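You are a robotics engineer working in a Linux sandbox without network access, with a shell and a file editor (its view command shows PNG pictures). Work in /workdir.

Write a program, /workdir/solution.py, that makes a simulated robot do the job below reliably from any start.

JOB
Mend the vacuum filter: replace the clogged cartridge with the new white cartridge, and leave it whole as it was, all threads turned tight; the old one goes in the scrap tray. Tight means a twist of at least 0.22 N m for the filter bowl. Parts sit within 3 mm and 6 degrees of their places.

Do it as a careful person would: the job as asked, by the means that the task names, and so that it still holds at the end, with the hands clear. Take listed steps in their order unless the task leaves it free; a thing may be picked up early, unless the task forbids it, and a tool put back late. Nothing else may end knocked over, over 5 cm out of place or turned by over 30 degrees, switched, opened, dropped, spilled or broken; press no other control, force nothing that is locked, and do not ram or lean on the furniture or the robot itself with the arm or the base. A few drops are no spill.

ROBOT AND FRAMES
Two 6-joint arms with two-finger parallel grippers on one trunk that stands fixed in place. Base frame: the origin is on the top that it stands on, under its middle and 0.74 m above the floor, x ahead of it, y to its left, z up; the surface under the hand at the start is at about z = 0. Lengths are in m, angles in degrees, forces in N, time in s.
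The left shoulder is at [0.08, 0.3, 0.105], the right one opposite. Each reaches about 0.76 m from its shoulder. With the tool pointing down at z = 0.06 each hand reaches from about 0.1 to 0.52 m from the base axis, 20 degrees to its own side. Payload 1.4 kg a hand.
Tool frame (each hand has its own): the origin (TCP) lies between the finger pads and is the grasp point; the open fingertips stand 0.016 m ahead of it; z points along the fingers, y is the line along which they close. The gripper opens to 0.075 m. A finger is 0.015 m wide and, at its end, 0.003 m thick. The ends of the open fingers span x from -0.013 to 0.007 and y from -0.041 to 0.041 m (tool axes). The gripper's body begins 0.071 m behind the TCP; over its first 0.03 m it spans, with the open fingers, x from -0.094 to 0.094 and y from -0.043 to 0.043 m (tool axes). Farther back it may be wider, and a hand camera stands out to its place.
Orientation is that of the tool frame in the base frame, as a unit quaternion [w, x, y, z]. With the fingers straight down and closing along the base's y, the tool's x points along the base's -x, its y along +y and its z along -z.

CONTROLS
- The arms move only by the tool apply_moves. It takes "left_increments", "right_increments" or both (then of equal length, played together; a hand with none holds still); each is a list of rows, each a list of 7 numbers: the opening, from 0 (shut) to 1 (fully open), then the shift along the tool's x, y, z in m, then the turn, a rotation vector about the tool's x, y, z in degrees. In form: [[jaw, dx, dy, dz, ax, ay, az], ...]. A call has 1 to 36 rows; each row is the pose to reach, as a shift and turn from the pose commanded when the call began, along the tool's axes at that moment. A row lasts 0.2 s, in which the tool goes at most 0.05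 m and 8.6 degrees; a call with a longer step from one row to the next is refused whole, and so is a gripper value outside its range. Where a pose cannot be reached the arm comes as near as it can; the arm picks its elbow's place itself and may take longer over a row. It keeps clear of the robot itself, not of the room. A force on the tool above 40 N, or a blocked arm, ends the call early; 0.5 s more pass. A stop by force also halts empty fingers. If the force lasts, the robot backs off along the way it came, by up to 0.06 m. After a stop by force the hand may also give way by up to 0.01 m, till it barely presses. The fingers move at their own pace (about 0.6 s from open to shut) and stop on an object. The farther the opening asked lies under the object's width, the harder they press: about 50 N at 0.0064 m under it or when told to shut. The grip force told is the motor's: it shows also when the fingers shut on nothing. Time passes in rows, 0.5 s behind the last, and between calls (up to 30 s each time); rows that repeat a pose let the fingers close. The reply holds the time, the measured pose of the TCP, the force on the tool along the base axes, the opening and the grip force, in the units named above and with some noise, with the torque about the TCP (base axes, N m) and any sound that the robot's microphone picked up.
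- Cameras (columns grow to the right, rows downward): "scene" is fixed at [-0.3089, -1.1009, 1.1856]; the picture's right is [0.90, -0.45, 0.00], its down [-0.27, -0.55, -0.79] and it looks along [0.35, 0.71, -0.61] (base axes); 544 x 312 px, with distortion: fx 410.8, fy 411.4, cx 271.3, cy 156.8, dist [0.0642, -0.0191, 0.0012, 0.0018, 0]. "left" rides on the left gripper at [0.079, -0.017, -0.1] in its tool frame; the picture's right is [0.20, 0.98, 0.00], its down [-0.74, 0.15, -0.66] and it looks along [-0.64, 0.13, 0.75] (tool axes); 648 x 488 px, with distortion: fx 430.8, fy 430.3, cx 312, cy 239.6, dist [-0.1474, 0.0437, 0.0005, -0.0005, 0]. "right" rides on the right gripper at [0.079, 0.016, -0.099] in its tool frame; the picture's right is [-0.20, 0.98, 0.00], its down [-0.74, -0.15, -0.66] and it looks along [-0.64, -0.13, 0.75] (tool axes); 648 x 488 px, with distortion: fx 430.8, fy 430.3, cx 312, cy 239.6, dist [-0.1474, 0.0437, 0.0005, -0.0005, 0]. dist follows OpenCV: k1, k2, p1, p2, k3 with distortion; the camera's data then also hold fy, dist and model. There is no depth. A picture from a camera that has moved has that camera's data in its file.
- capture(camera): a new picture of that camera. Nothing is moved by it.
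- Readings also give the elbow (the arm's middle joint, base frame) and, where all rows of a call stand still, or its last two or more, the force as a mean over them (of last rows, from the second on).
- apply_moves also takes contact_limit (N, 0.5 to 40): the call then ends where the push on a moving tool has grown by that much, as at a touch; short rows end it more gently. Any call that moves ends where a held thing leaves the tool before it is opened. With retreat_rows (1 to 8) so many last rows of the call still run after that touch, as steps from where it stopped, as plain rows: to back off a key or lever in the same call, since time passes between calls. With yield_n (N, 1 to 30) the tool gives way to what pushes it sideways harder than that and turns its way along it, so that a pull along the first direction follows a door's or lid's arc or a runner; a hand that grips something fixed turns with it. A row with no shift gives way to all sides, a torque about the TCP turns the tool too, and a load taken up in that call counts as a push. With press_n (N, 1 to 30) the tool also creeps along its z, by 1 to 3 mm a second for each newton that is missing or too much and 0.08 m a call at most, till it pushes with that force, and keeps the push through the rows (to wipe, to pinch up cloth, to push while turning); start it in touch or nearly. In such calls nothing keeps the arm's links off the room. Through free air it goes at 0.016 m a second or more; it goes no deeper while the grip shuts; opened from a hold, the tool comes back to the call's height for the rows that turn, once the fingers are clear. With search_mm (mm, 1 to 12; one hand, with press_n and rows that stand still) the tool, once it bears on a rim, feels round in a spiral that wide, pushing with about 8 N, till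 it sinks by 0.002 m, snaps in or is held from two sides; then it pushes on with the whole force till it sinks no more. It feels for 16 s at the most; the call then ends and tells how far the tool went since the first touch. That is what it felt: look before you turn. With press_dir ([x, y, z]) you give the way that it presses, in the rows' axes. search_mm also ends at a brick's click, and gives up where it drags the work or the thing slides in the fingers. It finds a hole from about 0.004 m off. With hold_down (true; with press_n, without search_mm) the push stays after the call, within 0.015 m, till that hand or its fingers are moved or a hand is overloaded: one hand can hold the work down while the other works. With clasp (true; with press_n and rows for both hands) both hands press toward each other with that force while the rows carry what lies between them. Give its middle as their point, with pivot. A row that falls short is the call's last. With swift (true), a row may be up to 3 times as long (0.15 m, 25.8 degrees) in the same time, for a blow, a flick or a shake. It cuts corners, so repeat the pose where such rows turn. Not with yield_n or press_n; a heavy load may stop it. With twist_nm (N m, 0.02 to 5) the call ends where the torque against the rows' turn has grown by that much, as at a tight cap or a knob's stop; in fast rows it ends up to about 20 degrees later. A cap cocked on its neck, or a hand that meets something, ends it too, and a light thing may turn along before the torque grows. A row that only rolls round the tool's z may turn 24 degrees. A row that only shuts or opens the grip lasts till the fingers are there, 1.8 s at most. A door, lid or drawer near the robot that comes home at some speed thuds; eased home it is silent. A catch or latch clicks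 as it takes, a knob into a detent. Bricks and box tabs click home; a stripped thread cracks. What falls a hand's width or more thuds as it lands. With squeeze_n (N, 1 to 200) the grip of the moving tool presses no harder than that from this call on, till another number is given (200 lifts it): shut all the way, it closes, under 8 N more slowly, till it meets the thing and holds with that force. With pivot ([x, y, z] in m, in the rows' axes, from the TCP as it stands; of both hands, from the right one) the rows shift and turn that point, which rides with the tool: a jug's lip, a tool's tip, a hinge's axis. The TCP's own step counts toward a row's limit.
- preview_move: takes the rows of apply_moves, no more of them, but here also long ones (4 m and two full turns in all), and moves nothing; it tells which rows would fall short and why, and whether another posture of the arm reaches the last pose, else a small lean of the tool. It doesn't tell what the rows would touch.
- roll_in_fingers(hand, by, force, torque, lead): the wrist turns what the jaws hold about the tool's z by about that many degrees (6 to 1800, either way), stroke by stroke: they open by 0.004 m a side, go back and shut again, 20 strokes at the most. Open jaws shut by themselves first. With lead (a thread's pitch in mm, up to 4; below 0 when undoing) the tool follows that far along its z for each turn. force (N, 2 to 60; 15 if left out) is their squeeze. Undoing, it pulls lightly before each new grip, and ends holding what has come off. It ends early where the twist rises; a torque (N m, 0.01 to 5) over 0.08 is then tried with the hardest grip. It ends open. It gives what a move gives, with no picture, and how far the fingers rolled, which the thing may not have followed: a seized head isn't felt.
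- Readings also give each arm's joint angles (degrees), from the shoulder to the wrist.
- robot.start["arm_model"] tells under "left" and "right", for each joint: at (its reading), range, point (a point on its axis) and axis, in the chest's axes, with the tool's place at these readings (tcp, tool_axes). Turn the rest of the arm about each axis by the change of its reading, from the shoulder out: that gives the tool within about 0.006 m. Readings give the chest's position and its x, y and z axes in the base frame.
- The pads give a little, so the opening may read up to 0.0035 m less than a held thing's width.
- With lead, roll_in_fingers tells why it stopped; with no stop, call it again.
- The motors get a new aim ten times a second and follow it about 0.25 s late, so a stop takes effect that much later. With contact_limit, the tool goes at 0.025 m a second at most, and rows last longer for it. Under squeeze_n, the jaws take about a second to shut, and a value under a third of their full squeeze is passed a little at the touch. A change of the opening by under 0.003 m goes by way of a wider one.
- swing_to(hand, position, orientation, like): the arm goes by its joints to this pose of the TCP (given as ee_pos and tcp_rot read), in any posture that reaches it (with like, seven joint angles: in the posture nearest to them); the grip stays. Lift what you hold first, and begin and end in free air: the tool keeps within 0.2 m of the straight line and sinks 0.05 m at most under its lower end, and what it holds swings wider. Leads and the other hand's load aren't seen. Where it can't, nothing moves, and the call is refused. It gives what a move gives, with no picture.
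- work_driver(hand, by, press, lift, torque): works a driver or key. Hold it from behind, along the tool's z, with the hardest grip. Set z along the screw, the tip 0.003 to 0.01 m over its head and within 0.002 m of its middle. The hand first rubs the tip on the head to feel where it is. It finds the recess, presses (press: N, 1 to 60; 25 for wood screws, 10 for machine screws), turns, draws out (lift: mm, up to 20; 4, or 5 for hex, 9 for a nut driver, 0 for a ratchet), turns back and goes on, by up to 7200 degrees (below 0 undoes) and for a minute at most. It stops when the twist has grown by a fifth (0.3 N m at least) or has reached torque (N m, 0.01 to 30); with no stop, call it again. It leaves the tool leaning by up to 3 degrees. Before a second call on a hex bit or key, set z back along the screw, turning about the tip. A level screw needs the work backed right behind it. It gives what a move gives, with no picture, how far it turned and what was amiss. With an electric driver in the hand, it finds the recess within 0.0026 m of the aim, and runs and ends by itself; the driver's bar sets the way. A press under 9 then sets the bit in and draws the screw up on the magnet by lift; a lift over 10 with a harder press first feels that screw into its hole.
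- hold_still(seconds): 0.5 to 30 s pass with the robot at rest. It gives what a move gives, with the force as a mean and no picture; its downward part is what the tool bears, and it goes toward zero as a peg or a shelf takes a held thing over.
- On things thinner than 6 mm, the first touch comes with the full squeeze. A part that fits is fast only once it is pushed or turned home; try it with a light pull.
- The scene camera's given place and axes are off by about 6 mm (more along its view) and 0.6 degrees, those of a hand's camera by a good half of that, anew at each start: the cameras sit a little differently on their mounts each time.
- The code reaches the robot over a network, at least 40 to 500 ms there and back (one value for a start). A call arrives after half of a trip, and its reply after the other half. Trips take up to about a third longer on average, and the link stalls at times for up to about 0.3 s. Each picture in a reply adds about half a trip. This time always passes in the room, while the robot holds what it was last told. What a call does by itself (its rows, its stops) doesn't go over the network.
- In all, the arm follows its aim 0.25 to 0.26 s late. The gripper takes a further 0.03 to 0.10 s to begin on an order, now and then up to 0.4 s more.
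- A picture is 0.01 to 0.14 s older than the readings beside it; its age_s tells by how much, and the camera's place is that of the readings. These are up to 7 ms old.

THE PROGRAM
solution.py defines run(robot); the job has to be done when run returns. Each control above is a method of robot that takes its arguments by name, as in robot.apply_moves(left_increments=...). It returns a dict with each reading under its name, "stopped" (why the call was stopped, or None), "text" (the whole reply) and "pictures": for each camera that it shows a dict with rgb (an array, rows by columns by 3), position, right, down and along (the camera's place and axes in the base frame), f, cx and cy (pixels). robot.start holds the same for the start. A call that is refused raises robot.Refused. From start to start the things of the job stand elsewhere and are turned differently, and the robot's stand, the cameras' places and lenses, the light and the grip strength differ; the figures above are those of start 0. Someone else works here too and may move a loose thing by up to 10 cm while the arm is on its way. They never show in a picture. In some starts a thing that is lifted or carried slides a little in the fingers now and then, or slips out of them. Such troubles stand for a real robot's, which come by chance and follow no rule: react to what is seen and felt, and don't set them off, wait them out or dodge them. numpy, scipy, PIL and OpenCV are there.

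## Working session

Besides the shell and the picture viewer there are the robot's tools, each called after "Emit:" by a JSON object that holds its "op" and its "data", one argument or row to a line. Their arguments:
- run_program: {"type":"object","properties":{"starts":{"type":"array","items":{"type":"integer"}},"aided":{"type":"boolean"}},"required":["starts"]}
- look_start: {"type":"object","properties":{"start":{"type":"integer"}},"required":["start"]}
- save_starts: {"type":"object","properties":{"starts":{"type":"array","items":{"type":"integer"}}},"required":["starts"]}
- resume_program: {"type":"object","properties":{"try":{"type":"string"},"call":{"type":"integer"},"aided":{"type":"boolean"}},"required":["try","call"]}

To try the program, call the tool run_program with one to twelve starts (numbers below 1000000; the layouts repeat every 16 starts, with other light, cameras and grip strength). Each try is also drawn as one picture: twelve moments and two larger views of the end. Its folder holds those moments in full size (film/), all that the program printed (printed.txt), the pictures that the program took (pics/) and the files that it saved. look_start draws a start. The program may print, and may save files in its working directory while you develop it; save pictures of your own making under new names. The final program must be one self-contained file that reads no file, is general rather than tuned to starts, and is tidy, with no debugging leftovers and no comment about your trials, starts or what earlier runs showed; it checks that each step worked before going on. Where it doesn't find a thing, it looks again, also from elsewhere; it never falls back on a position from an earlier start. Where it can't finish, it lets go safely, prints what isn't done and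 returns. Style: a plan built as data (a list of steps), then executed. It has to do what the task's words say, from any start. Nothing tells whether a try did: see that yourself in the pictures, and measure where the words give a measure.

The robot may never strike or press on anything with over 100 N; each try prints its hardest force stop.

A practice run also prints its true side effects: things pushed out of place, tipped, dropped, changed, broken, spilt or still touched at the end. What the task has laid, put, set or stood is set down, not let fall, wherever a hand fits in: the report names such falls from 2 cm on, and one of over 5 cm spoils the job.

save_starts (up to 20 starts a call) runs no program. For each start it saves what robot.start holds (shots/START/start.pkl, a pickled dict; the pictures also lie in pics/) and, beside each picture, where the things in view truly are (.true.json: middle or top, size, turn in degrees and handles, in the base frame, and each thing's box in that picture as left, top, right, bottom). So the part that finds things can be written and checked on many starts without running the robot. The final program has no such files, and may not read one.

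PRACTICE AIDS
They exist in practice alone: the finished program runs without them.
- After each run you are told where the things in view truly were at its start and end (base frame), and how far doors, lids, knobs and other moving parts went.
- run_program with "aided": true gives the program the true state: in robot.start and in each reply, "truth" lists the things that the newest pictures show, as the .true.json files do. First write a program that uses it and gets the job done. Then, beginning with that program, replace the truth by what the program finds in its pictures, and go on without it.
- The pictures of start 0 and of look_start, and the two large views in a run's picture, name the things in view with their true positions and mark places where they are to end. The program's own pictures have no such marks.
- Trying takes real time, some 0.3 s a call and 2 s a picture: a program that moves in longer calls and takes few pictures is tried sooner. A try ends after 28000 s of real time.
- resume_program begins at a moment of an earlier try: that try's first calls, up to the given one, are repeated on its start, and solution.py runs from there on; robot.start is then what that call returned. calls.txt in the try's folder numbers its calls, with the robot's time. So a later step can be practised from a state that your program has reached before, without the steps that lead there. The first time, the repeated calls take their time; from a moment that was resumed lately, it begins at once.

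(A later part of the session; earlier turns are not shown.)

```bash
cd /workdir && cat src/40_handling.py src/50_job.py
```

```text
# ------------------------------------------------------------------------------------------------------- handling

ROLLS = np.arange(-100, 101, 20) * DEG
HOVER = 0.032
SLANTED = 42 * DEG
WRIST_RADIUS = 0.05
BODY_RIM = circle(WRIST_RADIUS, -0.071, 16) - [0.044, 0, 0]
EASY, FEASIBLE = 0.45, 1.0
# Where to look for a free place.
BETWEEN_ARMS, FARTHER_ON = [(0.2, 0.04), (0.28, -0.04), (0.2, -0.08)], [(0.3, 0.1), (0.28, 0.24)]
# A hold is a pose of the tool and the pose of a shape in the tool frame.
Hold = namedtuple("Hold", "tool grip")


def on_side(shape):
    return len(shape.yaws) > 1


def grip_on(shape, lean=0.0):
    """Where a shape's foot lies in the tool frame when it is gripped from above, or from a side at a lean."""
    if on_side(shape):
        tcp = [0.01 * np.sign(lean), 0, max(shape.radius, 0.025)]
    else:
        tcp = [0, 0, max(shape.height - 0.032, 0.03)]
    return inv(pose(turn([0, lean, 0]) @ DOWN, tcp))


class Handling(Lookout):
    """Picks things up from the bench and sets them down."""

    def __init__(self, robot):
        super().__init__(robot)
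        self.missed = []

    def cluttered(self, points, known, unsure):
        """The share of some points at which the last picture shows neither the bench nor one of the known things."""
        picture = self.picture
        masks = sum(picture.cover(inv(picture.camera) @ placed.pose, placed.shape.parts, 3) for placed in known)
        covered = picture.read(masks, picture.pixels(points)) > 0.5
        return np.nan_to_num(np.where(covered, np.nan, 1 - picture.share("bench", points)), nan=unsure).mean()

    def hindrance(self, arm, shape, hold):
        """How awkward a hold is for the open hand and its arm; infinite where the arm does not get there."""
        place = arm.place_of(raised(hold.tool, shape.height + HOVER - hold.tool[2, 3]))
        wrist = arm.wrist_at(hold.tool)
        if wrist is None or not any(arm.reaches(arm.pose_at(place - [0, 0, 0, 0, lean, 0])) for lean in (0, 8 * DEG)):
            return np.inf
        own = [Placed(shape, hold.tool @ hold.grip)]
        others = [placed for name, placed in self.seen.items() if name != shape.name]
        if min(gap_to(placed, wrist) for placed in others) < WRIST_RADIUS:
            return np.inf
        hand = carried(hold.tool, hand_points(2 * shape.radius + FINGER_ROOM))
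        gap = min(gap_to(placed, hand) for placed in others)
        under_wrist = np.nan_to_num(1 - self.picture.share("bench", wrist * [1, 1, 0])) * (wrist[:, 2] < 0.14)
        stretch = norm((wrist[0] - arm.points[0])[:2])
        misses = sum(norm((hold.tool - tool)[:3] * [0.1, 0.1, 0.1, 1]) < 0.04 for tool in self.missed)
        return (self.cluttered(hand[hand[:, 2] < 0.045], own, 0.15)
                + 0.5 * self.cluttered(carried(hold.tool, BODY_RIM) * [1, 1, 0], own + others, 0.0)
                + under_wrist.mean() + 40 * max(0.0, 0.012 - gap) + 15 * max(0.0, stretch - 0.46)
                + 0.03 * abs(place[5]) + 0.35 * misses)

    def easiest(self, arm, shape, holds, most):
        """Those of some holds that are less awkward than `most` and clear of the robot itself, the easiest first."""
        hindrances = np.array([self.hindrance(arm, shape, hold) for hold in holds])
        return (holds[i] for i in hindrances.argsort() if hindrances[i] < most and arm.keeps_clear(holds[i].tool))

    def best_grasp(self, arm, placed, lean, most):
        """An arm's easiest hold, at a lean, on a thing that rests on the bench; None if it has none."""
        shape, foot = placed.shape, placed.pose[:3, 3] * [1, 1, 0]
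        if on_side(shape):
            yaw = np.arctan2(placed.pose[1, 0], placed.pose[0, 0])
            ends = (0,) if shape.name == BOWL.name else (0, np.pi)
            frames = [pose(position=foot) @ spun(yaw + end) for end in ends]
        else:
            frames = [arm.posture(foot, roll) @ pose(DOWN) for roll in ROLLS]
        # A leaning hand keeps its camera on the upper side, from where it sees the thing against the bench.
        grips = [grip for grip in (grip_on(shape, lean), spun(np.pi) @ grip_on(shape, lean)) if inv(grip)[2, 0] > -0.1]
        holds = [Hold(frame @ inv(grip), grip) for frame, grip in product(frames, grips)]
        return next(self.easiest(arm, shape, holds, most), None)

    def get_round(self, thing, hold):
        """Bring the open fingers down round a thing, guided by the camera. Returns the thing's pose."""
        arm, shape = self.arm, self.seen[thing.name].shape
        self.seen[thing.name] = Placed(shape, hold.tool @ hold.grip)
        arm.set_jaw(2 * shape.radius + FINGER_ROOM)
        arm.travel(arm.eased(raised(hold.tool, shape.height + HOVER - hold.tool[2, 3]), 20 * DEG))
        if not self.follow(thing):
            raise Trouble(f"the {thing.name} is no longer where it was")
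        for within in (0.002, 0.002, 0.002, 0.003, 0.005):
            found = self.seen[thing.name].pose
            target = arm.eased(found @ inv(hold.grip), 6 * DEG)
            if norm((inv(arm.tool) @ target)[:3, 3] * [1, 1, 0.6]) < within:
                return found
            if arm.tool[2, 3] > shape.height + 0.016:
                arm.go(arm.eased(raised(target, shape.height + 0.02 - target[2, 3]), 12 * DEG), 0.002)
            if not arm.lower(target, 12):
                raise Trouble(f"something is in the way of the fingers beside the {thing.name}")
            self.follow(thing)
        raise Trouble(f"the fingers do not get round the {thing.name}")

    def take(self, thing, hold):
        """Grip a thing and lift it. A hold that fails is noted, so that another one is preferred next time."""
        arm = self.arm
        self.missed.append(hold.tool)
        found = self.get_round(thing, hold)
        grip = inv(arm.tool) @ found
        grip[1, 3] = 0.0
        arm.shut_on(self.seen[thing.name].shape, grip)
        self.missed.clear()
        arm.go(arm.eased(raised(arm.tool, 0.04), 12 * DEG), 0.01, 0.01)
        self.picture = arm.look()

    def pick_up(self, thing, upright=True):
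        """Get a thing from the bench into the main hand; it is first stood up or moved to a better place if need be."""
        for _ in range(8):
            placed, ways = self.search(thing), RESTING[thing.name]
            fallen = upright and placed.shape is not thing
            arms = [self.arm, self.other] if self.arm is self.main else [self.arm]
            choices = [(EASY, SLANTED, self.arm)] if fallen else []
            for most, lean, arm in choices + list(product((EASY, FEASIBLE), (0.0, SLANTED, -SLANTED), arms)):
                hold = self.best_grasp(arm, placed, lean, most)
                if hold is not None:
                    break
            else:
                raise Trouble(f"the {thing.name} is out of reach")
            if arm is not self.arm:
                self.use(arm)
                continue
            self.take(thing, hold)
            if arm is self.main and not fallen and not lean:
                return
            if fallen and lean > 0:
                righted = next(way for way, after in zip(ways, ways[1:]) if after is placed.shape)
                arm.load = Load(righted, arm.load.grip @ placed.shape.body @ inv(righted.body))
            self.set_aside()
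            self.use(self.main)
        raise Trouble(f"the {thing.name} cannot be got hold of")

    def hover(self, rest):
        """Carry the load over the pose in which it is to rest."""
        self.arm.travel(self.arm.eased(raised(rest @ inv(self.arm.load.grip), 0.05), 20 * DEG))

    def set_down(self, rest):
        """Lower the load from over a pose till it rests there, let go and draw the hand up."""
        arm, foot = self.arm, rest[:3, 3]
        target = rest @ inv(arm.load.grip)
        # The more the hand leans, the less sure is its height.
        doubt = 0.012 + 0.03 * norm(target[:2, 2])
        arm.go(arm.eased(raised(target, doubt + 0.006), 8 * DEG, foot), step=0.01)
        if not arm.lower(arm.eased(raised(target, 0.002 - doubt), 6 * DEG, foot), 9, 2 * doubt - 0.002):
            raise Trouble(f"something is in the way under the {arm.load.shape.name}")
        clear = arm.load.shape.height + HOVER + foot[2]
        arm.let_go()
        arm.go(arm.eased(raised(arm.tool, clear - arm.tool[2, 3]), 20 * DEG), 0.008)

    def free_places(self):
        """Places that the last picture shows to be clear all round, the best first."""
        x, y = np.meshgrid(np.arange(0.17, 0.4, 0.02), np.arange(-0.15, 0.3, 0.02))
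        places = np.c_[x.ravel(), y.ravel(), np.zeros(x.size)]
        for arm in {self.arm, self.main}:
            distance = norm((places - arm.points[0])[:, :2], axis=1)
            places = places[(distance > 0.19) & (distance < (0.38 if self.arm is self.main else 0.42))]
        around = np.vstack([circle(radius, 0.0, int(500 * radius)) for radius in np.arange(0.006, 0.06, 0.008)])
        taken = np.nan_to_num(1 - self.picture.share("bench", places[:, None] + around), nan=0.03).mean(axis=1)
        cost = taken + 0.02 * norm(places - self.axis, axis=1)
        for name, placed in self.seen.items():
            if name != self.arm.load.shape.name:
                cost += 0.6 * np.maximum(0.15 - norm((places - placed.pose[:3, 3])[:, :2], axis=1), 0)
        chosen = []
        for index in cost.argsort():
            if taken[index] < 0.022 and all(norm(places[index] - other) > 0.035 for other in chosen):
                chosen.append(places[index])
        return chosen[:6]

    def set_aside(self):
        """Set the load down on a free place; a thing on its side is laid so that the main hand can stand it up."""
        arm, shape = self.arm, self.arm.load.shape
        for point in BETWEEN_ARMS + (FARTHER_ON if arm is self.main else []):
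            for place in self.free_places() if self.look_at(point) else []:
                holds = [Hold(arm.holding(arm.load.grip, place, roll), arm.load.grip) for roll in ROLLS]
                for hold in self.easiest(arm, shape, holds, EASY):
                    rest = hold.tool @ hold.grip
                    if not on_side(shape) or self.best_grasp(self.main, Placed(shape, rest), SLANTED, 0.7 * EASY):
                        self.hover(rest)
                        self.picture = arm.look()
                        return self.set_down(rest)
        raise Trouble("there is no free place on the bench")
# ------------------------------------------------------------------------------------------------------------ job

STROKE = 160 * DEG
# Twists as the wrist reads them, its own friction of up to about 0.15 N m included.
TIGHT_NM, HOME_NM = 0.4, 0.6


class Job(Handling):
    """The work on the filter. Each step goes by what was last seen, so that it can be taken again."""

    felt_tight = False

    def on_axis(self, grip, height, roll=0.0):
        """The tool's pose that has a thing, gripped so, on the filter's axis with its foot at a height."""
        foot = self.axis + height * UP
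        return self.arm.eased(self.arm.holding(grip, foot, roll), 12 * DEG, foot)

    def load_height(self):
        return (self.arm.tool @ self.arm.load.grip)[2, 3]

    def roll(self):
        return self.arm.place_of(self.arm.tool)[5]

    def straddle(self, thing, height):
        """Bring the open fingers down round a thing on the filter."""
        arm, grip = self.arm, grip_on(thing)
        arm.set_jaw(2 * thing.radius + FINGER_ROOM)
        arm.travel(self.on_axis(grip, height + thing.height + 0.026 - grip[2, 3]))
        self.see_head()
        if not arm.lower(self.on_axis(grip, height), 12):
            raise Trouble(f"something is in the way of the fingers beside the {thing.name}")
        self.see_head()

    def grip_on_filter(self, thing, height, roll=0.0):
        """Shut the fingers that straddle a thing on the filter."""
        arm, grip = self.arm, grip_on(thing)
        arm.go(self.on_axis(grip, height, roll), 0.0015)
        arm.shut_on(thing, grip)
        sitting = carried(inv(arm.tool), self.axis + height * UP)
        arm.load = Load(thing, pose(DOWN, sitting * [1, 0, 1]))

    def centre_wrist(self, height):
        """Find how far the fingers stand off the wrist's axis, from where the filter seems to be at three rolls."""
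        arm, rows, places = self.arm, [], []
        for roll in (0, 45, -50):
            if roll:
                arm.go(self.on_axis(grip_on(BOWL), height, roll * DEG))
                self.see_head()
            rows.append(np.c_[np.eye(2), -arm.tool[:2, :2]])
            places.append(self.axis[:2] - arm.tool[:2, :2] @ arm.offset[:2])
            if roll:
                solution = np.linalg.lstsq(np.vstack(rows), np.concatenate(places), rcond=None)[0]
                self.seen[HEAD.name].pose[:2, 3], arm.offset[:2] = solution[:2], solution[2:]

    def lift_off(self, height):
        """Draw the load up along the filter's axis till its foot is at a height."""
        arm = self.arm
        if not arm.lower(self.on_axis(arm.load.grip, height, self.roll()), 15):
            raise Trouble(f"the {arm.load.shape.name} does not come off")

    def unscrew(self):
        """Turn the straddled bowl back, stroke by stroke, till a light pull lifts it."""
        arm, height = self.arm, BOWL_Z + 0.003
        for _ in range(14):
            self.grip_on_filter(BOWL, height, -STROKE / 2)
            arm.move(self.on_axis(arm.load.grip, height + PITCH * STROKE / (2 * np.pi), STROKE / 2), turn_step=8 * DEG)
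            before = arm.tool[2, 3]
            arm.move(raised(arm.tool, 0.005), 0.003)
            if arm.tool[2, 3] - before > 0.003 and arm.force[2] > -12:
                return
            arm.let_go()
        raise Trouble("the bowl does not come free")

    def line_up(self, heights, within):
        """Bring the load down over the filter through these heights till the camera shows it on the axis."""
        arm = self.arm
        for height in heights:
            self.see_head()
            foot = arm.tool @ arm.load.grip
            centred = norm((foot[:3, 3] - self.axis)[:2]) < within and tilt_of(foot) < 1.5 * DEG
            if centred and foot[2, 3] < heights[0] + 0.002:
                return
            arm.move(self.on_axis(arm.load.grip, height), 0.004, contact_limit=12)

    def fit_over(self, top, rest):
        """Lower the load over the top of a spigot or boss till it rests at a height; lift it again if it catches."""
        arm = self.arm
        for nudge in [np.zeros(3), np.zeros(3), *circle(0.0015, 0, 4)]:
            self.line_up(top + np.array([0.007, 0.005, 0.004, 0.003]), 0.0008)
            if nudge.any():
                arm.move(pose(position=nudge) @ self.on_axis(arm.load.grip, top + 0.002), 0.004, contact_limit=9)
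            arm.lower(pose(position=nudge) @ self.on_axis(arm.load.grip, rest - 0.006), 9, 0.008)
            self.see_head()
            if self.load_height() < rest + 0.0025:
                return
            arm.move(self.on_axis(arm.load.grip, top + 0.012), 0.004)
        raise Trouble(f"the {arm.load.shape.name} does not go on")

    def bring_over_filter(self, thing, height):
        self.pick_up(thing)
        self.arm.rise()
        self.arm.travel(self.on_axis(self.arm.load.grip, height))

    def proves_tight(self):
        """Turn the held bowl on in small steps till the wrist feels the twist of a tight thread."""
        arm = self.arm
        for _ in range(16):
            arm.play([arm.tool @ spun(1.5 * DEG)] * 2)
            if arm.torque[2] > HOME_NM:
                break
        return arm.torque[2] > TIGHT_NM

    def recover(self):
        """Empty the hand safely and see how things stand."""
        self.free_hand()
        if HEAD.name in self.seen:
            self.survey()

    def free_hand(self):
        """Leave the load on the filter if it is on already, else set it aside; then draw the hand up."""
        arm = self.arm
        if arm.load is not None:
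            foot = (arm.tool @ arm.load.grip)[:3, 3]
            top = SEAT_Z + WHITE.height if arm.load.shape is BOWL else SPIGOT_Z
            if norm((foot - self.axis)[:2]) < 0.008 and foot[2] < top - 0.006:
                arm.lower(self.on_axis(arm.load.grip, BOWL_Z, self.roll()), 9, 0.02)
                arm.let_go()
            else:
                self.set_aside()
        elif arm.jaw == 0:
            arm.set_jaw(arm.opening + FINGER_ROOM)
        arm.rise()
        arm.set_jaw(FULL_OPENING)

    def set_down_here(self):
        arm = self.arm
        if arm.load is not None:
            arm.lower(raised(arm.tool, -self.load_height() - 0.005), 9)
            arm.let_go()
        arm.rise()

    def give_up(self):
        for way in (self.free_hand, self.set_down_here):
            try:
                return way()
            except Trouble as trouble:
                print(f"letting go: {trouble}")

    def find_filter(self):
        self.search(HEAD)
        self.main = min(self.arms, key=lambda arm: norm(arm.points[0] - self.axis))
        self.survey()

    def bowl_is_on(self):
        self.survey()
        return self.height_on_filter(BOWL) is not None

    def take_bowl_off(self):
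        if self.height_on_filter(BOWL) is not None:
            self.straddle(BOWL, BOWL_Z + 0.003)
            self.centre_wrist(BOWL_Z + 0.003)
            self.unscrew()
            self.lift_off(SEAT_Z + WHITE.height + 0.012)
            self.set_aside()

    def bowl_is_off(self):
        return not self.bowl_is_on()

    def in_tray(self):
        """The pose in which the load is to rest in the middle of the scrap tray."""
        grip, floor = self.arm.load.grip, self.seen[TRAY.name].pose[:3, 3] * [1, 1, 0] + TRAY_FLOOR_Z * UP
        return self.arm.holding(grip, floor, 0.0) @ grip

    def scrap_clogged(self):
        if self.height_on_filter(CLOGGED) is not None:
            self.straddle(CLOGGED, SEAT_Z)
            self.grip_on_filter(CLOGGED, SEAT_Z)
            self.lift_off(SPIGOT_Z + 0.015)
        elif self.clogged_is_scrapped():
            return
        else:
            self.pick_up(CLOGGED, upright=False)
        for _ in range(3):
            self.search(TRAY)
            self.hover(self.in_tray())
            if self.follow(TRAY):
                return self.set_down(self.in_tray())
        raise Trouble("the scrap tray is not under the hand")

    def clogged_is_scrapped(self):
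        inside = np.array(list(product(np.linspace(-0.04, 0.04, 17), np.linspace(-0.04, 0.04, 17), [0.025])))
        tray = self.search(TRAY).pose
        return np.nan_to_num(1 - self.picture.share("red", carried(tray, inside))).mean() > 0.08

    def fit_white(self):
        arm = self.main
        if self.height_on_filter(WHITE) is None:
            self.bring_over_filter(WHITE, SPIGOT_Z + 0.02)
            self.fit_over(SPIGOT_Z, SEAT_Z)
        else:
            self.straddle(WHITE, SEAT_Z)
            self.grip_on_filter(WHITE, SEAT_Z)
        arm.lower(raised(arm.tool, -0.006), 15, 0.01)
        arm.let_go()

    def white_is_seated(self):
        self.survey()
        return abs((self.height_on_filter(WHITE) or 0.0) - SEAT_Z) < 0.002

    def put_bowl_on(self):
        arm, top = self.main, SEAT_Z + WHITE.height
        if self.height_on_filter(BOWL) is None:
            self.bring_over_filter(BOWL, top + 0.012)
            self.line_up(top + np.array([0.008, 0.006, 0.005]), 0.002)
            if not arm.lower(self.on_axis(arm.load.grip, SEAT_Z + 0.014), 10):
                raise Trouble("the bowl does not go over the cartridge")
            self.fit_over(SEAT_Z, BOWL_Z + 0.006)
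            arm.let_go()

    def tighten_bowl(self):
        arm, height = self.main, BOWL_Z + 0.003
        self.straddle(BOWL, height)
        if self.felt_tight and (self.height_on_filter(BOWL) or 0.0) > BOWL_Z + 0.002:
            self.felt_tight = False
            self.unscrew()
            self.lift_off(SEAT_Z + 0.012)
            self.fit_over(SEAT_Z, BOWL_Z + 0.006)
            arm.let_go()
        for _ in range(14):
            self.grip_on_filter(BOWL, height, STROKE / 2)
            target = self.on_axis(arm.load.grip, height - PITCH * STROKE / (2 * np.pi), -STROKE / 2)
            self.felt_tight = arm.move(target, turn_step=5 * DEG, press_n=4, twist_nm=0.3) and self.proves_tight()
            arm.let_go()
            if self.felt_tight:
                return
        raise Trouble("the bowl does not get tight")

    def bowl_is_home(self):
        self.survey()
        return abs((self.height_on_filter(BOWL) or 0.0) - BOWL_Z) < 0.002


# ----------------------------------------------------------------------------------------------------------- plan

Step = namedtuple("Step", "aim action check")
ATTEMPTS = 6
PLAN = [Step("find the filter", Job.find_filter, Job.bowl_is_on),
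        Step("unscrew the bowl and set it aside", Job.take_bowl_off, Job.bowl_is_off),
        Step("put the clogged cartridge in the scrap tray", Job.scrap_clogged, Job.clogged_is_scrapped),
        Step("fit the white cartridge", Job.fit_white, Job.white_is_seated),
        Step("set the bowl on its thread", Job.put_bowl_on, Job.bowl_is_on),
        Step("screw the bowl tight", Job.tighten_bowl, Job.bowl_is_home)]


def carry_out(job, step):
    for attempt in range(ATTEMPTS):
        try:
            if attempt:
                job.recover()
            step.action(job)
            if step.check(job):
                return True
            print(f"{step.aim}: the picture does not show it done")
        except Trouble as trouble:
            print(f"{step.aim}: {trouble}")
    return False


def run(robot):
    job = Job(robot)
    for index, step in enumerate(PLAN):
        if not carry_out(job, step):
            job.give_up()
            print("Not done: " + "; ".join(left.aim for left in PLAN[index:]))
            return
    print("The filter is mended.")
```

```bash
cd /workdir && cat src/10_shapes.py src/20_vision.py; cat dev/c.sh dev/mont.py; ls runs/036_start200012/pics | grep png | tr '\n' ' '; echo; ls runs/036_start180006/pics | grep png | tr '\n' ' '
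```

```text
# --------------------------------------------------------------------------------------------------------- shapes

# A part is convex. Its outline is sought by cues: (colour channel, the step in it from inside to outside).
# `seen` tells where: "clear" of the shape's other parts, "all" round, or on the "near" or "far" side of a disc.
Part = namedtuple("Part", "corners cues seen", defaults=((), "clear"))
# A shape is a thing in one of the ways that it can rest. Probes are points that show a certain colour class wherever
# it is seen from; `yaws` are the turns at which it looks different; `body` is the thing's upright frame within it;
# `held` are the parts to go by when it is in the hand, if they differ.
Shape = namedtuple("Shape", "name parts probes radius height yaws body held", defaults=([0], np.eye(4), None))
Placed = namedtuple("Placed", "shape pose")

ON_BENCH = (("green", 0.2),)
DARK = (("light", 0.05),)

SEAT_Z = 0.052
SPIGOT_Z = 0.072
BOWL_Z = 0.040
TRAY_FLOOR_Z = 0.004
PITCH = 0.002


def head_shape():
    """The filter's head: plate, block, boss and the two hoses, which run along its x."""
    dome = np.vstack([circle(0.0045 * np.cos(a), 0.036 + 0.0045 * np.sin(a), 16) for a in np.linspace(0, 1.5, 5)])
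    parts = [Part(rounded(0.0418, 0.0548, np.array([[0, 0, 0.0045]])), ON_BENCH),
             Part(rounded(0.0287, 0.0314, np.vstack([dome, circle(0.0045, 0.005, 16)])), ON_BENCH),
             Part(cylinder(0.024, BOWL_Z, SEAT_Z)), Part(cylinder(0.007, SEAT_Z, SPIGOT_Z, 12))]
    hose, sine, cosine = [], np.sin(np.linspace(0, np.pi / 2, 4)), np.cos(np.linspace(0, np.pi / 2, 4))
    for side in (-1, 1):
        path = np.vstack([[0, 0.049, 0.0226],
                          np.c_[0.0102 * (1 - cosine), 0.0617 + 0.0102 * sine, np.full(4, 0.0226)],
                          np.c_[0.0603 + 0.0102 * sine, np.full(4, 0.0719), 0.0124 + 0.0102 * cosine],
                          [0.0705, 0.0719, 0.005]]) * [1, side, 1]
        parts += [Part(tube(a, b, 0.00363), (("blue", -0.2),)) for a, b in zip(path, path[1:])]
        parts += [Part(tube([0, side * 0.036, 0.0226], [0, side * 0.05, 0.0226], 0.009)),
                  Part(cylinder(0.008, 0, 0.005, 12) + [0.0705, side * 0.0719, 0])]
        hose += list(np.linspace(path[3], path[6], 7))
    block = np.vstack([rounded(0.025, 0.028, np.array([[0, 0, 0.012], [0, 0, 0.035]])), circle(0.015, 0.02, 6)])
    probes = [("blue", np.array(hose)), ("grey", block), ("bench", circle(0.092, 0.0, 14))]
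    return Shape("filter", parts, probes, 0.1, SPIGOT_Z, range(0, 360, 12))


def cartridge_shape(name, colour):
    """A pleated tube between two dark caps."""
    radius, height = 0.018, 0.048
    foot = Part(cylinder(0.0178, 0.0004, 0.0054), DARK)
    top = Part(cylinder(0.0178, 0.0446, 0.0478), DARK + (("red", 0.08),) if colour == "brown" else DARK, "all")
    pleats = Part(cylinder(0.0172, 0.0054, 0.0446), ON_BENCH)
    around = np.vstack([circle(0.026, z, 10) for z in (0.0, height)])
    body = np.vstack([circle(0.01, z, 4) for z in (0.008, 0.016, 0.024)])
    probes = [("dark", circle(0.012, height, 8)), (colour, body), ("bench", around)]
    # Over the dark boss the foot's own outline is lost, but the lower end of clean pleats stands out.
    held = [foot._replace(cues=ON_BENCH + (("light", 0.4),)), top, pleats,
            Part(circle(0.0172, 0.0055), (("filled", -0.3),), "near")]
    return Shape(name, [foot, top, pleats], probes, radius, height, held=held if colour == "pale" else None)


def bowl_shape():
    radius, height, ring = 0.027, 0.068, 0.0153
    glass = np.vstack([cylinder(0.0263, ring, height - 0.001), circle(0.0256, height)])
    parts = [Part(cylinder(0.0276, 0.0019, ring), DARK, "all"),
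             Part(circle(0.0263, 0.0169), (("light", -0.06),), "near"),
             Part(circle(0.024, 0.0014), (("light", -0.06),), "far"),
             Part(glass, (("green", 0.1), ("light", -0.04)))]
    around = np.vstack([circle(0.038, z, 10) for z in (0.0, height)])
    probes = [("dark", circle(0.026, 0.007, 12)), ("haze", circle(0.015, height, 8)), ("bench", around)]
    return Shape("bowl", parts, probes, radius, height)


def tray_shape():
    corner = np.vstack([circle(0.0082, z, 24) for z in (0.003, 0.0342)])
    floor = np.vstack([rounded(w, w, np.array([[0, 0, 0.02]])) for w in (0.015, 0.035, 0.047)])
    return Shape("scrap tray", [Part(rounded(0.0465, 0.0465, corner), (("red", -0.15),))],
                 [("red", floor), ("bench", circle(0.088, 0.018, 12))], 0.075, 0.035, range(0, 90, 15))


def finger_parts(opening):
    """The two fingers in the tool frame."""
    tip = np.array([[0.007, 0, 0.0151], [0.007, 0.002, 0.0151], [-0.0063, 0, 0.0151], [-0.0063, 0.002, 0.0151]])
    knee = np.array([[0.007, 0, -0.0127], [0.007, 0.0069, -0.0127], [-0.0274, 0, -0.0127]])
    root = np.array([[0.007, 0, -0.05], [0.007, 0.0225, -0.05], [-0.0434, 0, -0.05]])
    base = root * [1, 1.3, 1] - 0.03 * UP
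    return [Part((np.vstack(corners) + [0, opening / 2, 0]) * [1, side, 1], cues) for side in (-1, 1)
            for corners, cues in (((tip, knee), DARK), ((knee, root), DARK), ((root, base), ()))]


def hand_points(opening):
    """Points all over the fingers, the front of the gripper's body and the camera, in the tool frame."""
    fingers = [np.linspace(corners[:, None], corners[None], 5).reshape(-1, 3) for corners, *_ in finger_parts(opening)]
    x, y = np.meshgrid(np.linspace(-0.094, 0.094, 13), np.linspace(-0.08, 0.08, 11))
    body = np.c_[x.ravel(), y.ravel(), np.full(x.size, -0.071)]
    return np.unique(np.vstack([*fingers, body, circle(0.025, -0.09, 8) + [0.08, 0, 0]]).round(4), axis=0)


def gap_to(placed, points):
    """How near the points come to a thing; below zero where they are inside it."""
    local = carried(inv(placed.pose), points)
    walls = [ConvexHull(np.vstack([part.corners, part.corners - 0.001 * UP])).equations for part in placed.shape.parts]
    return min((local @ wall[:, :3].T + wall[:, 3]).max(axis=1).min() for wall in walls)


def toppled(shape, body, height, yaws, probes):
    """A shape as it rests with its upright frame at `body`."""
    parts = [part._replace(corners=carried(body, part.corners)) for part in shape.parts
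             if part.seen in ("clear", "all")]
    return Shape(shape.name, parts, probes, shape.radius, height, yaws, body)


def lying(shape, colour):
    """A round thing on its side, its top toward x."""
    half, radius = shape.height / 2, shape.radius
    body = pose(turn([0, 90 * DEG, 0]), [-half, 0, radius])
    middle = np.array([[x * half, y * radius, 1.6 * radius] for x in (-0.4, 0, 0.4) for y in (-0.5, 0, 0.5)])
    around = np.array([[x, y, radius] for x in (-half, 0, half) for y in (-radius - 0.012, radius + 0.012)])
    end = carried(body, circle(0.8 * radius, 0.002, 10))
    return toppled(shape, body, 2 * radius, range(0, 360, 15), [(colour, middle), ("bench", around), ("dark", end)])


def upended(shape):
    body = pose(DOWN, shape.height * UP)
    return toppled(shape, body, shape.height, [0], [(colour, carried(body, probes)) for colour, probes in shape.probes])


HEAD, BOWL, TRAY = head_shape(), bowl_shape(), tray_shape()
WHITE, CLOGGED = cartridge_shape("white cartridge", "pale"), cartridge_shape("clogged cartridge", "brown")
# The ways in which each thing can rest; each is a quarter turn farther from upright than the one before it.
RESTING = {HEAD.name: [HEAD], TRAY.name: [TRAY], BOWL.name: [BOWL, lying(BOWL, "haze"), upended(BOWL)],
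           WHITE.name: [WHITE, lying(WHITE, "pale")], CLOGGED.name: [CLOGGED, lying(CLOGGED, "brown")]}

# --------------------------------------------------------------------------------------------------------- vision

Match = namedtuple("Match", "pose share count")


def merit_of(match):
    return match.share * match.count


def ramp(values, low, high):
    return np.clip((values - low) / (high - low), 0, 1).astype(np.float32)


def camera_pose(shot):
    return pose(nearest_rotation(np.array([shot["right"], shot["down"], shot["along"]], float).T), shot["position"])


class Picture:
    """A picture, its colours weighed against the green of the bench, and where its camera is taken to be."""

    def __init__(self, shot, camera):
        self.camera = camera
        self.focus = np.array([shot["f"], shot.get("fy", shot["f"])], float)
        self.middle = np.array([shot["cx"], shot["cy"]], float)
        self.distortion = np.array(shot.get("dist", np.zeros(5)), float)
        rgb = cv2.GaussianBlur(np.asarray(shot["rgb"], np.float32), (0, 0), 0.7) + 4
        red, green, blue = cv2.split(np.log(cv2.GaussianBlur(rgb, (0, 0), 0.8)))
        hue, warmth = green - (red + blue) / 2, red - blue
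        bench = (hue > 0.08) & (hue < 0.3) & (abs(warmth) < 0.4) & (rgb[..., 1] > 60)
        if bench.sum() < 200:
            raise Trouble("the bench is not in the picture")
        hue, warmth = hue / np.median(hue[bench]), warmth - np.median(warmth[bench])
        red, green, blue = cv2.split(rgb / np.median(rgb[bench], axis=0) * np.float32([0.96, 1.08, 0.96]))
        light = (red + green + blue) / 3
        plain = ramp(abs(warmth), 0.45, 0.25)
        grey = plain * ramp(hue, 0.65, 0.4) * ramp(hue, -1.5, -0.8)
        near, disc = np.ones((5, 5), np.uint8), cv2.getStructuringElement(cv2.MORPH_ELLIPSE, (25, 25))
        self.maps = {"light": light, "green": (green - (red + blue) / 2) / 0.12,
                     "blue": (blue - red) / 0.8, "red": (red - green) / 0.7,
                     "filled": cv2.morphologyEx(light, cv2.MORPH_CLOSE, disc)}
        self.classes = {"bench": plain * ramp(hue, 0.6, 0.8) * ramp(light, 0.3, 0.45),
                        "grey": grey,
                        "haze": plain * ramp(hue, 0.85, 0.7) * ramp(light, 0.55, 0.7),
                        "dark": plain * ramp(light, 0.75, 0.55),
                        "pale": cv2.dilate(grey * ramp(light, 0.6, 0.85), near),
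                        "blue": cv2.dilate(ramp(warmth, -0.4, -0.7), near),
                        "red": ramp(warmth, 0.4, 0.7) * ramp(hue, -0.8, -1.6),
                        "brown": cv2.dilate(ramp(warmth, 0.4, 0.7) * ramp(hue, -0.5, 0.2), near)}
        self.hidden = np.zeros_like(light)

    def project(self, points):
        """Pixels of points that are given in the camera's frame."""
        flat = points[..., :2] / np.maximum(points[..., 2:], 1e-3)
        x, y = flat[..., :1], flat[..., 1:]
        k1, k2, p1, p2, k3 = self.distortion
        r2 = np.minimum(x * x + y * y, 1.5)
        skew = np.concatenate([2 * p1 * x * y + p2 * (2 * x * x + r2), 2 * p2 * x * y + p1 * (2 * y * y + r2)], -1)
        return (flat * (1 + r2 * (k1 + r2 * (k2 + r2 * k3))) + np.clip(skew, -0.1, 0.1)) * self.focus + self.middle

    def pixels(self, points):
        return self.project(carried(inv(self.camera), points))

    @staticmethod
    def read(image, pixels):
        """The image's values at these pixels, NaN outside it."""
        flat = np.clip(pixels, -1e4, 1e4).reshape(-1, 2).astype(np.float32)
        rows = np.resize(flat, (len(flat) // 1000 + 1, 1000, 2))
        values = cv2.remap(image, rows, None, cv2.INTER_LINEAR, borderMode=cv2.BORDER_CONSTANT, borderValue=np.nan)
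        return values.ravel()[:len(flat)].reshape(pixels.shape[:-1])

    def share(self, colour, points):
        """How much of a colour class shows at these points (base frame); NaN where they are out of sight."""
        pixels = self.pixels(points)
        return np.where(self.read(self.hidden, pixels) < 0.5, self.read(self.classes[colour], pixels), np.nan)

    def outline(self, view, corners):
        """Points along a convex part's outline, their pixels and the outward normals there."""
        inside = carried(view, corners)
        flat = inside[:, :2] / np.maximum(inside[:, 2:], 1e-3) * self.focus
        hull = cv2.convexHull(flat.astype(np.float32), returnPoints=False)[:, 0]
        hull = np.r_[hull, hull[0]]
        length = np.r_[0, np.cumsum(norm(np.diff(flat[hull], axis=0), axis=1))]
        count = int(np.clip(length[-1] / 4, 16, 300))
        at = (np.arange(count) + 0.5) * length[-1] / count
        points = np.column_stack([np.interp(at, length, column) for column in corners[hull].T])
        pixels = self.project(carried(view, points))
        along = np.roll(pixels, -1, axis=0) - np.roll(pixels, 1, axis=0)
        return points, pixels, along[:, ::-1] * [1, -1] / np.maximum(norm(along, axis=1, keepdims=True), 1e-9)

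    def cover(self, view, parts, margin=0):
        """A mask of where the parts show."""
        mask = np.zeros(self.hidden.shape, np.uint8)
        for part in parts:
            pixels = np.clip(self.outline(view, part.corners)[1], -3000, 3000)
            cv2.fillPoly(mask, [np.round(pixels * 8).astype(np.int32)], 1, shift=3)
        return cv2.dilate(mask, np.ones((2 * margin + 1,) * 2, np.uint8)).astype(np.float32)

    def nearest_edges(self, pixels, normals, cues, reach):
        """How far out along each normal the cues' edge lies; NaN where there is none."""
        at = np.arange(-reach - 1.5, reach + 1.6, 0.5)
        sideways = normals[:, ::-1] * [1.2, -1.2]
        grid = np.array([(pixels + side * sideways)[:, None] + normals[:, None] * at[:, None] for side in (-1, 0, 1)])
        strength = 0
        for channel, step in cues:
            profile = self.read(self.maps[channel], grid).mean(axis=0)
            strength = np.maximum(strength, np.nan_to_num(profile[:, 4:] - profile[:, :-4]) / step)
        at, before, peak, after = at[3:-3], strength[:, :-2], strength[:, 1:-1], strength[:, 2:]
        merit = np.sqrt(peak) * (peak > 1) * (peak >= before) * (peak >= after) / (1 + (at / reach) ** 2)
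        best = np.arange(len(pixels)), merit.argmax(axis=1)
        shift = 0.25 * (before[best] - after[best]) / np.minimum(before[best] - 2 * peak[best] + after[best], -1e-6)
        return np.where(merit[best] > 0, at[best[1]] + shift, np.nan)

    def edge_points(self, view, parts, reach, masked):
        """Outline points that should be in sight, with their pixels, normals and distances to the picture's edges."""
        cover = self.cover(view, parts)
        rows = []
        for part in (part for part in parts if part.cues):
            points, pixels, normals = self.outline(view, part.corners)
            keep = self.read(self.hidden * masked, pixels + 3 * normals) + self.read(self.hidden * masked, pixels) < 0.1
            if part.seen == "clear":
                keep &= self.read(cover, pixels + 2 * normals) + self.read(cover, pixels + 4 * normals) < 0.4
            elif part.seen != "all":
                lower = ((self.project(carried(view, points - 0.002 * UP)) - pixels) * normals).sum(axis=1)
                keep &= lower > 1.5 if part.seen == "near" else lower < -1.5
            points, pixels, normals = points[keep], pixels[keep], normals[keep]
            rows.append((points, pixels, normals, self.nearest_edges(pixels, normals, part.cues, reach)))
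        return [np.concatenate(column) for column in zip(*rows)]

    def fit(self, parts, guess, doubt, reach=12, masked=True):
        """Move a shape from its guessed pose (base frame) till its outline lies on the picture's edges.

        `doubt` holds how far the guess may be off: three shifts and three turns, along the shape's own axes.
        """
        start, change = inv(self.camera) @ guess, np.zeros(6)

        def view_at(values):
            return start @ pose(turn(values[3:]), values[:3])

        for reach in np.maximum(reach * np.array([1, 0.8, 0.55, 0.35, 0.25, 0.15, 0.1, 0.1]), 2.5).round():
            points, pixels, normals, offsets = self.edge_points(view_at(change), parts, reach, masked)
            found = np.isfinite(offsets)
            if found.sum() < 12:
                return Match(guess, 0.0, 0)
            points, normals, edges = points[found], normals[found], (pixels + normals * offsets[:, None])[found]

            def misses(values):
                return ((self.project(carried(view_at(values), points)) - edges) * normals).sum(axis=1)

            for scale in (0.5 * reach, 0.3 * reach, 0.2 * reach):
                miss = misses(change)
                slopes = np.column_stack([(misses(change + step) - miss) / 1e-5 for step in np.eye(6) * 1e-5])
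                weights = 1 / (1 + (miss / scale) ** 2) / (3 * scale) ** 2
                change -= np.linalg.solve(slopes.T * weights @ slopes + np.diag(1 / np.square(doubt)),
                                          slopes.T * weights @ miss + change / np.square(doubt))
        good = int((abs(misses(change)) < 1.2).sum())
        return Match(self.camera @ view_at(change), good / len(found), good)

    def likeness(self, shape, frames, places):
        """How well the colours at a shape's probes agree with it, for one pose shifted to each of many places."""
        score = 1.0
        for colour, probes in shape.probes:
            shown = self.share(colour, places[:, None] + carried(frames, probes))
            in_sight = np.isfinite(shown).sum(axis=1)
            score = score * (0.05 + 2 * np.nansum(shown, axis=1) / (len(probes) + in_sight))
        return score ** (1 / len(shape.probes))

    def candidates(self, shape, attitudes, near=None, within=1.0, most=4):
        """The likeliest poses of a shape that rests on the bench in one of the given attitudes."""
        x, y = np.meshgrid(np.arange(0.0, 0.62, 0.004), np.arange(-0.6, 0.7, 0.004))
        places = np.c_[x.ravel(), y.ravel(), np.zeros(x.size)]
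        if near is not None:
            places = places[norm(places[:, :2] - near[:2], axis=1) < within]
        places = places[self.share("bench", places + UP * min(shape.radius, 0.02)) < 0.7]
        if not len(places):
            return []
        scores = np.array([self.likeness(shape, attitude, places) for attitude in attitudes])
        found = []
        while len(found) < most and scores.max() > 0.3:
            which, where = np.unravel_index(scores.argmax(), scores.shape)
            found.append(pose(position=places[where]) @ attitudes[which])
            scores[:, norm(places - places[where], axis=1) < 0.02] = 0
        return found

    def find(self, shape, attitudes, near=None, within=1.0):
        """The match of a shape that rests on the bench, or None."""
        doubt = [0.01, 0.01, 0.01, 3 * DEG, 3 * DEG, 8 * DEG if len(shape.yaws) > 1 else 1e-4]
        matches = [self.fit(shape.parts, guess, doubt, 16) for guess in self.candidates(shape, attitudes, near, within)]
        matches = [match for match in matches if match.share > 0.6 and match.count > 30
                   and self.likeness(shape, match.pose, np.zeros((1, 3)))[0] > 0.48]
        return max(matches, key=merit_of, default=None)


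#!/bin/bash
# c.sh run from to : compact log lines
sed -n "$2,$3p" /workdir/runs/$1/log.txt | sed "s/  */ /g; s/'//g; s/\[ /[/g; s/(${DROPT:-c}, ([^)]*))//g; s/{contact_limit: \([0-9]*\)}/cl\1/; s/Tz [-0-9.]* //; s/-0\. /0 /g; s/\. / /g; s/stopped in row \([0-9]*\).*/STOP\1/" | cut -c1-${W:-150}
import sys,cv2,numpy as np,glob,os
out=sys.argv[1]; cols=int(sys.argv[2]); sc=float(sys.argv[3]); fs=sys.argv[4:]
ims=[]
for f in fs:
    im=cv2.imread(f)
    h,w=im.shape[:2]; k=min(648/w,488/h)*sc
    im=cv2.resize(im,None,fx=k,fy=k,interpolation=cv2.INTER_AREA if k<1 else cv2.INTER_CUBIC)
    c=np.zeros((int(488*sc)+1,int(648*sc)+1,3),np.uint8); c[:im.shape[0],:im.shape[1]]=im
    lab=f.replace('runs/','').replace('/pics','').replace('.png','')
    cv2.putText(c,lab,(4,14),0,0.45,(0,0,0),3); cv2.putText(c,lab,(4,14),0,0.45,(0,255,255),1); ims.append(c)
while len(ims)%cols: ims.append(np.zeros_like(ims[0]))
cv2.imwrite(out,np.vstack([np.hstack(ims[i:i+cols]) for i in range(0,len(ims),cols)]))
000_left.png 000_right.png 000_scene.png 003_left.png 006_left.png 008_left.png 013_left.png 016_left.png 018_left.png 021_left.png 081_left.png 085_left.png 094_left.png 098_left.png 101_left.png 108_left.png 110_left.png 112_left.png 115_left.png 117_left.png 120_left.png 122_left.png 124_left.png 127_left.png 129_left.png 133_left.png 135_left.png 137_left.png 147_left.png 149_left.png 151_left.png 153_left.png 156_left.png 161_left.png 166_left.png 170_left.png 175_left.png 178_left.png 185_left.png 188_left.png 193_left.png 197_left.png 200_left.png 205_left.png 207_left.png 209_left.png 211_left.png 217_left.png 219_left.png 224_left.png 228_left.png 232_left.png 235_left.png 237_left.png 239_left.png 241_left.png 243_left.png 248_left.png 252_left.png 254_left.png 313_left.png 
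000_left.png 000_right.png 000_scene.png 003_left.png 006_left.png 008_left.png 012_left.png 015_left.png 018_left.png 020_left.png 080_left.png 084_left.png 092_left.png 097_left.png 099_left.png 105_left.png 109_left.png 117_left.png 119_left.png 125_left.png 129_left.png 132_left.png 137_right.png 143_right.png 147_right.png 157_left.png 159_left.png 164_right.png 169_right.png 179_left.png 182_left.png 186_right.png 199_left.png 202_left.png 206_right.png 211_right.png 215_right.png 217_right.png 220_right.png 223_right.png 228_right.png 236_left.png 242_left.png 245_left.png 247_left.png 250_left.png 255_left.png 257_left.png 259_left.png 261_left.png 266_left.png 268_left.png 274_left.png 277_left.png 280_left.png 283_left.png 285_left.png 287_left.png 289_left.png 292_left.png 296_left.png 300_left.png 302_left.png 357_left.png 
```

```bash
cd /workdir && P=runs/036_start200012/pics; python3 dev/mont.py /tmp/m1.png 5 0.5 $P/000_scene.png $P/003_left.png $P/094_left.png $P/101_left.png $P/108_left.png $P/110_left.png $P/112_left.png $P/115_left.png $P/117_left.png $P/120_left.png $P/122_left.png $P/124_left.png $P/127_left.png $P/129_left.png $P/133_left.png $P/135_left.png $P/137_left.png $P/147_left.png $P/149_left.png $P/151_left.png; sed -n 100,160p runs/036_start200012/calls.txt | cut -c1-140
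```

```text
100 228.9 s apply_moves
101 229.3 s capture
102 233.2 s apply_moves
103 233.6 s capture
104 242.0 s apply_moves
105 245.9 s apply_moves
106 246.3 s capture
107 250.1 s apply_moves
108 250.4 s capture
109 254.0 s apply_moves
110 254.4 s capture
111 255.5 s preview_move
112 258.0 s apply_moves
113 260.9 s apply_moves
114 262.2 s apply_moves
115 264.1 s apply_moves
116 265.6 s apply_moves
117 270.3 s apply_moves
118 270.7 s capture
119 272.8 s apply_moves
120 273.2 s capture
121 276.4 s apply_moves
122 276.8 s capture
123 282.4 s apply_moves
124 282.8 s capture
125 289.2 s apply_moves
126 289.6 s capture
127 290.8 s preview_move
128 292.5 s apply_moves
129 295.6 s apply_moves
130 297.7 s apply_moves
131 298.1 s capture
132 299.4 s apply_moves
133 300.6 s apply_moves
134 301.6 s apply_moves
135 304.3 s apply_moves
136 304.7 s capture
137 306.9 s apply_moves
138 308.7 s apply_moves
139 309.1 s capture
140 311.5 s apply_moves
141 319.6 s apply_moves
142 320.7 s apply_moves
143 321.1 s capture
144 322.8 s apply_moves
145 324.7 s apply_moves
146 325.1 s capture
147 327.3 s apply_moves
148 329.8 s apply_moves
149 331.1 s apply_moves
150 332.4 s apply_moves
151 334.5 s apply_moves
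152 336.3 s apply_moves
153 336.7 s capture
154 341.8 s apply_moves
155 342.2 s capture
156 343.6 s preview_move
157 344.7 s apply_moves
158 346.5 s apply_moves
159 348.4 s apply_moves
160 348.8 s capture
```

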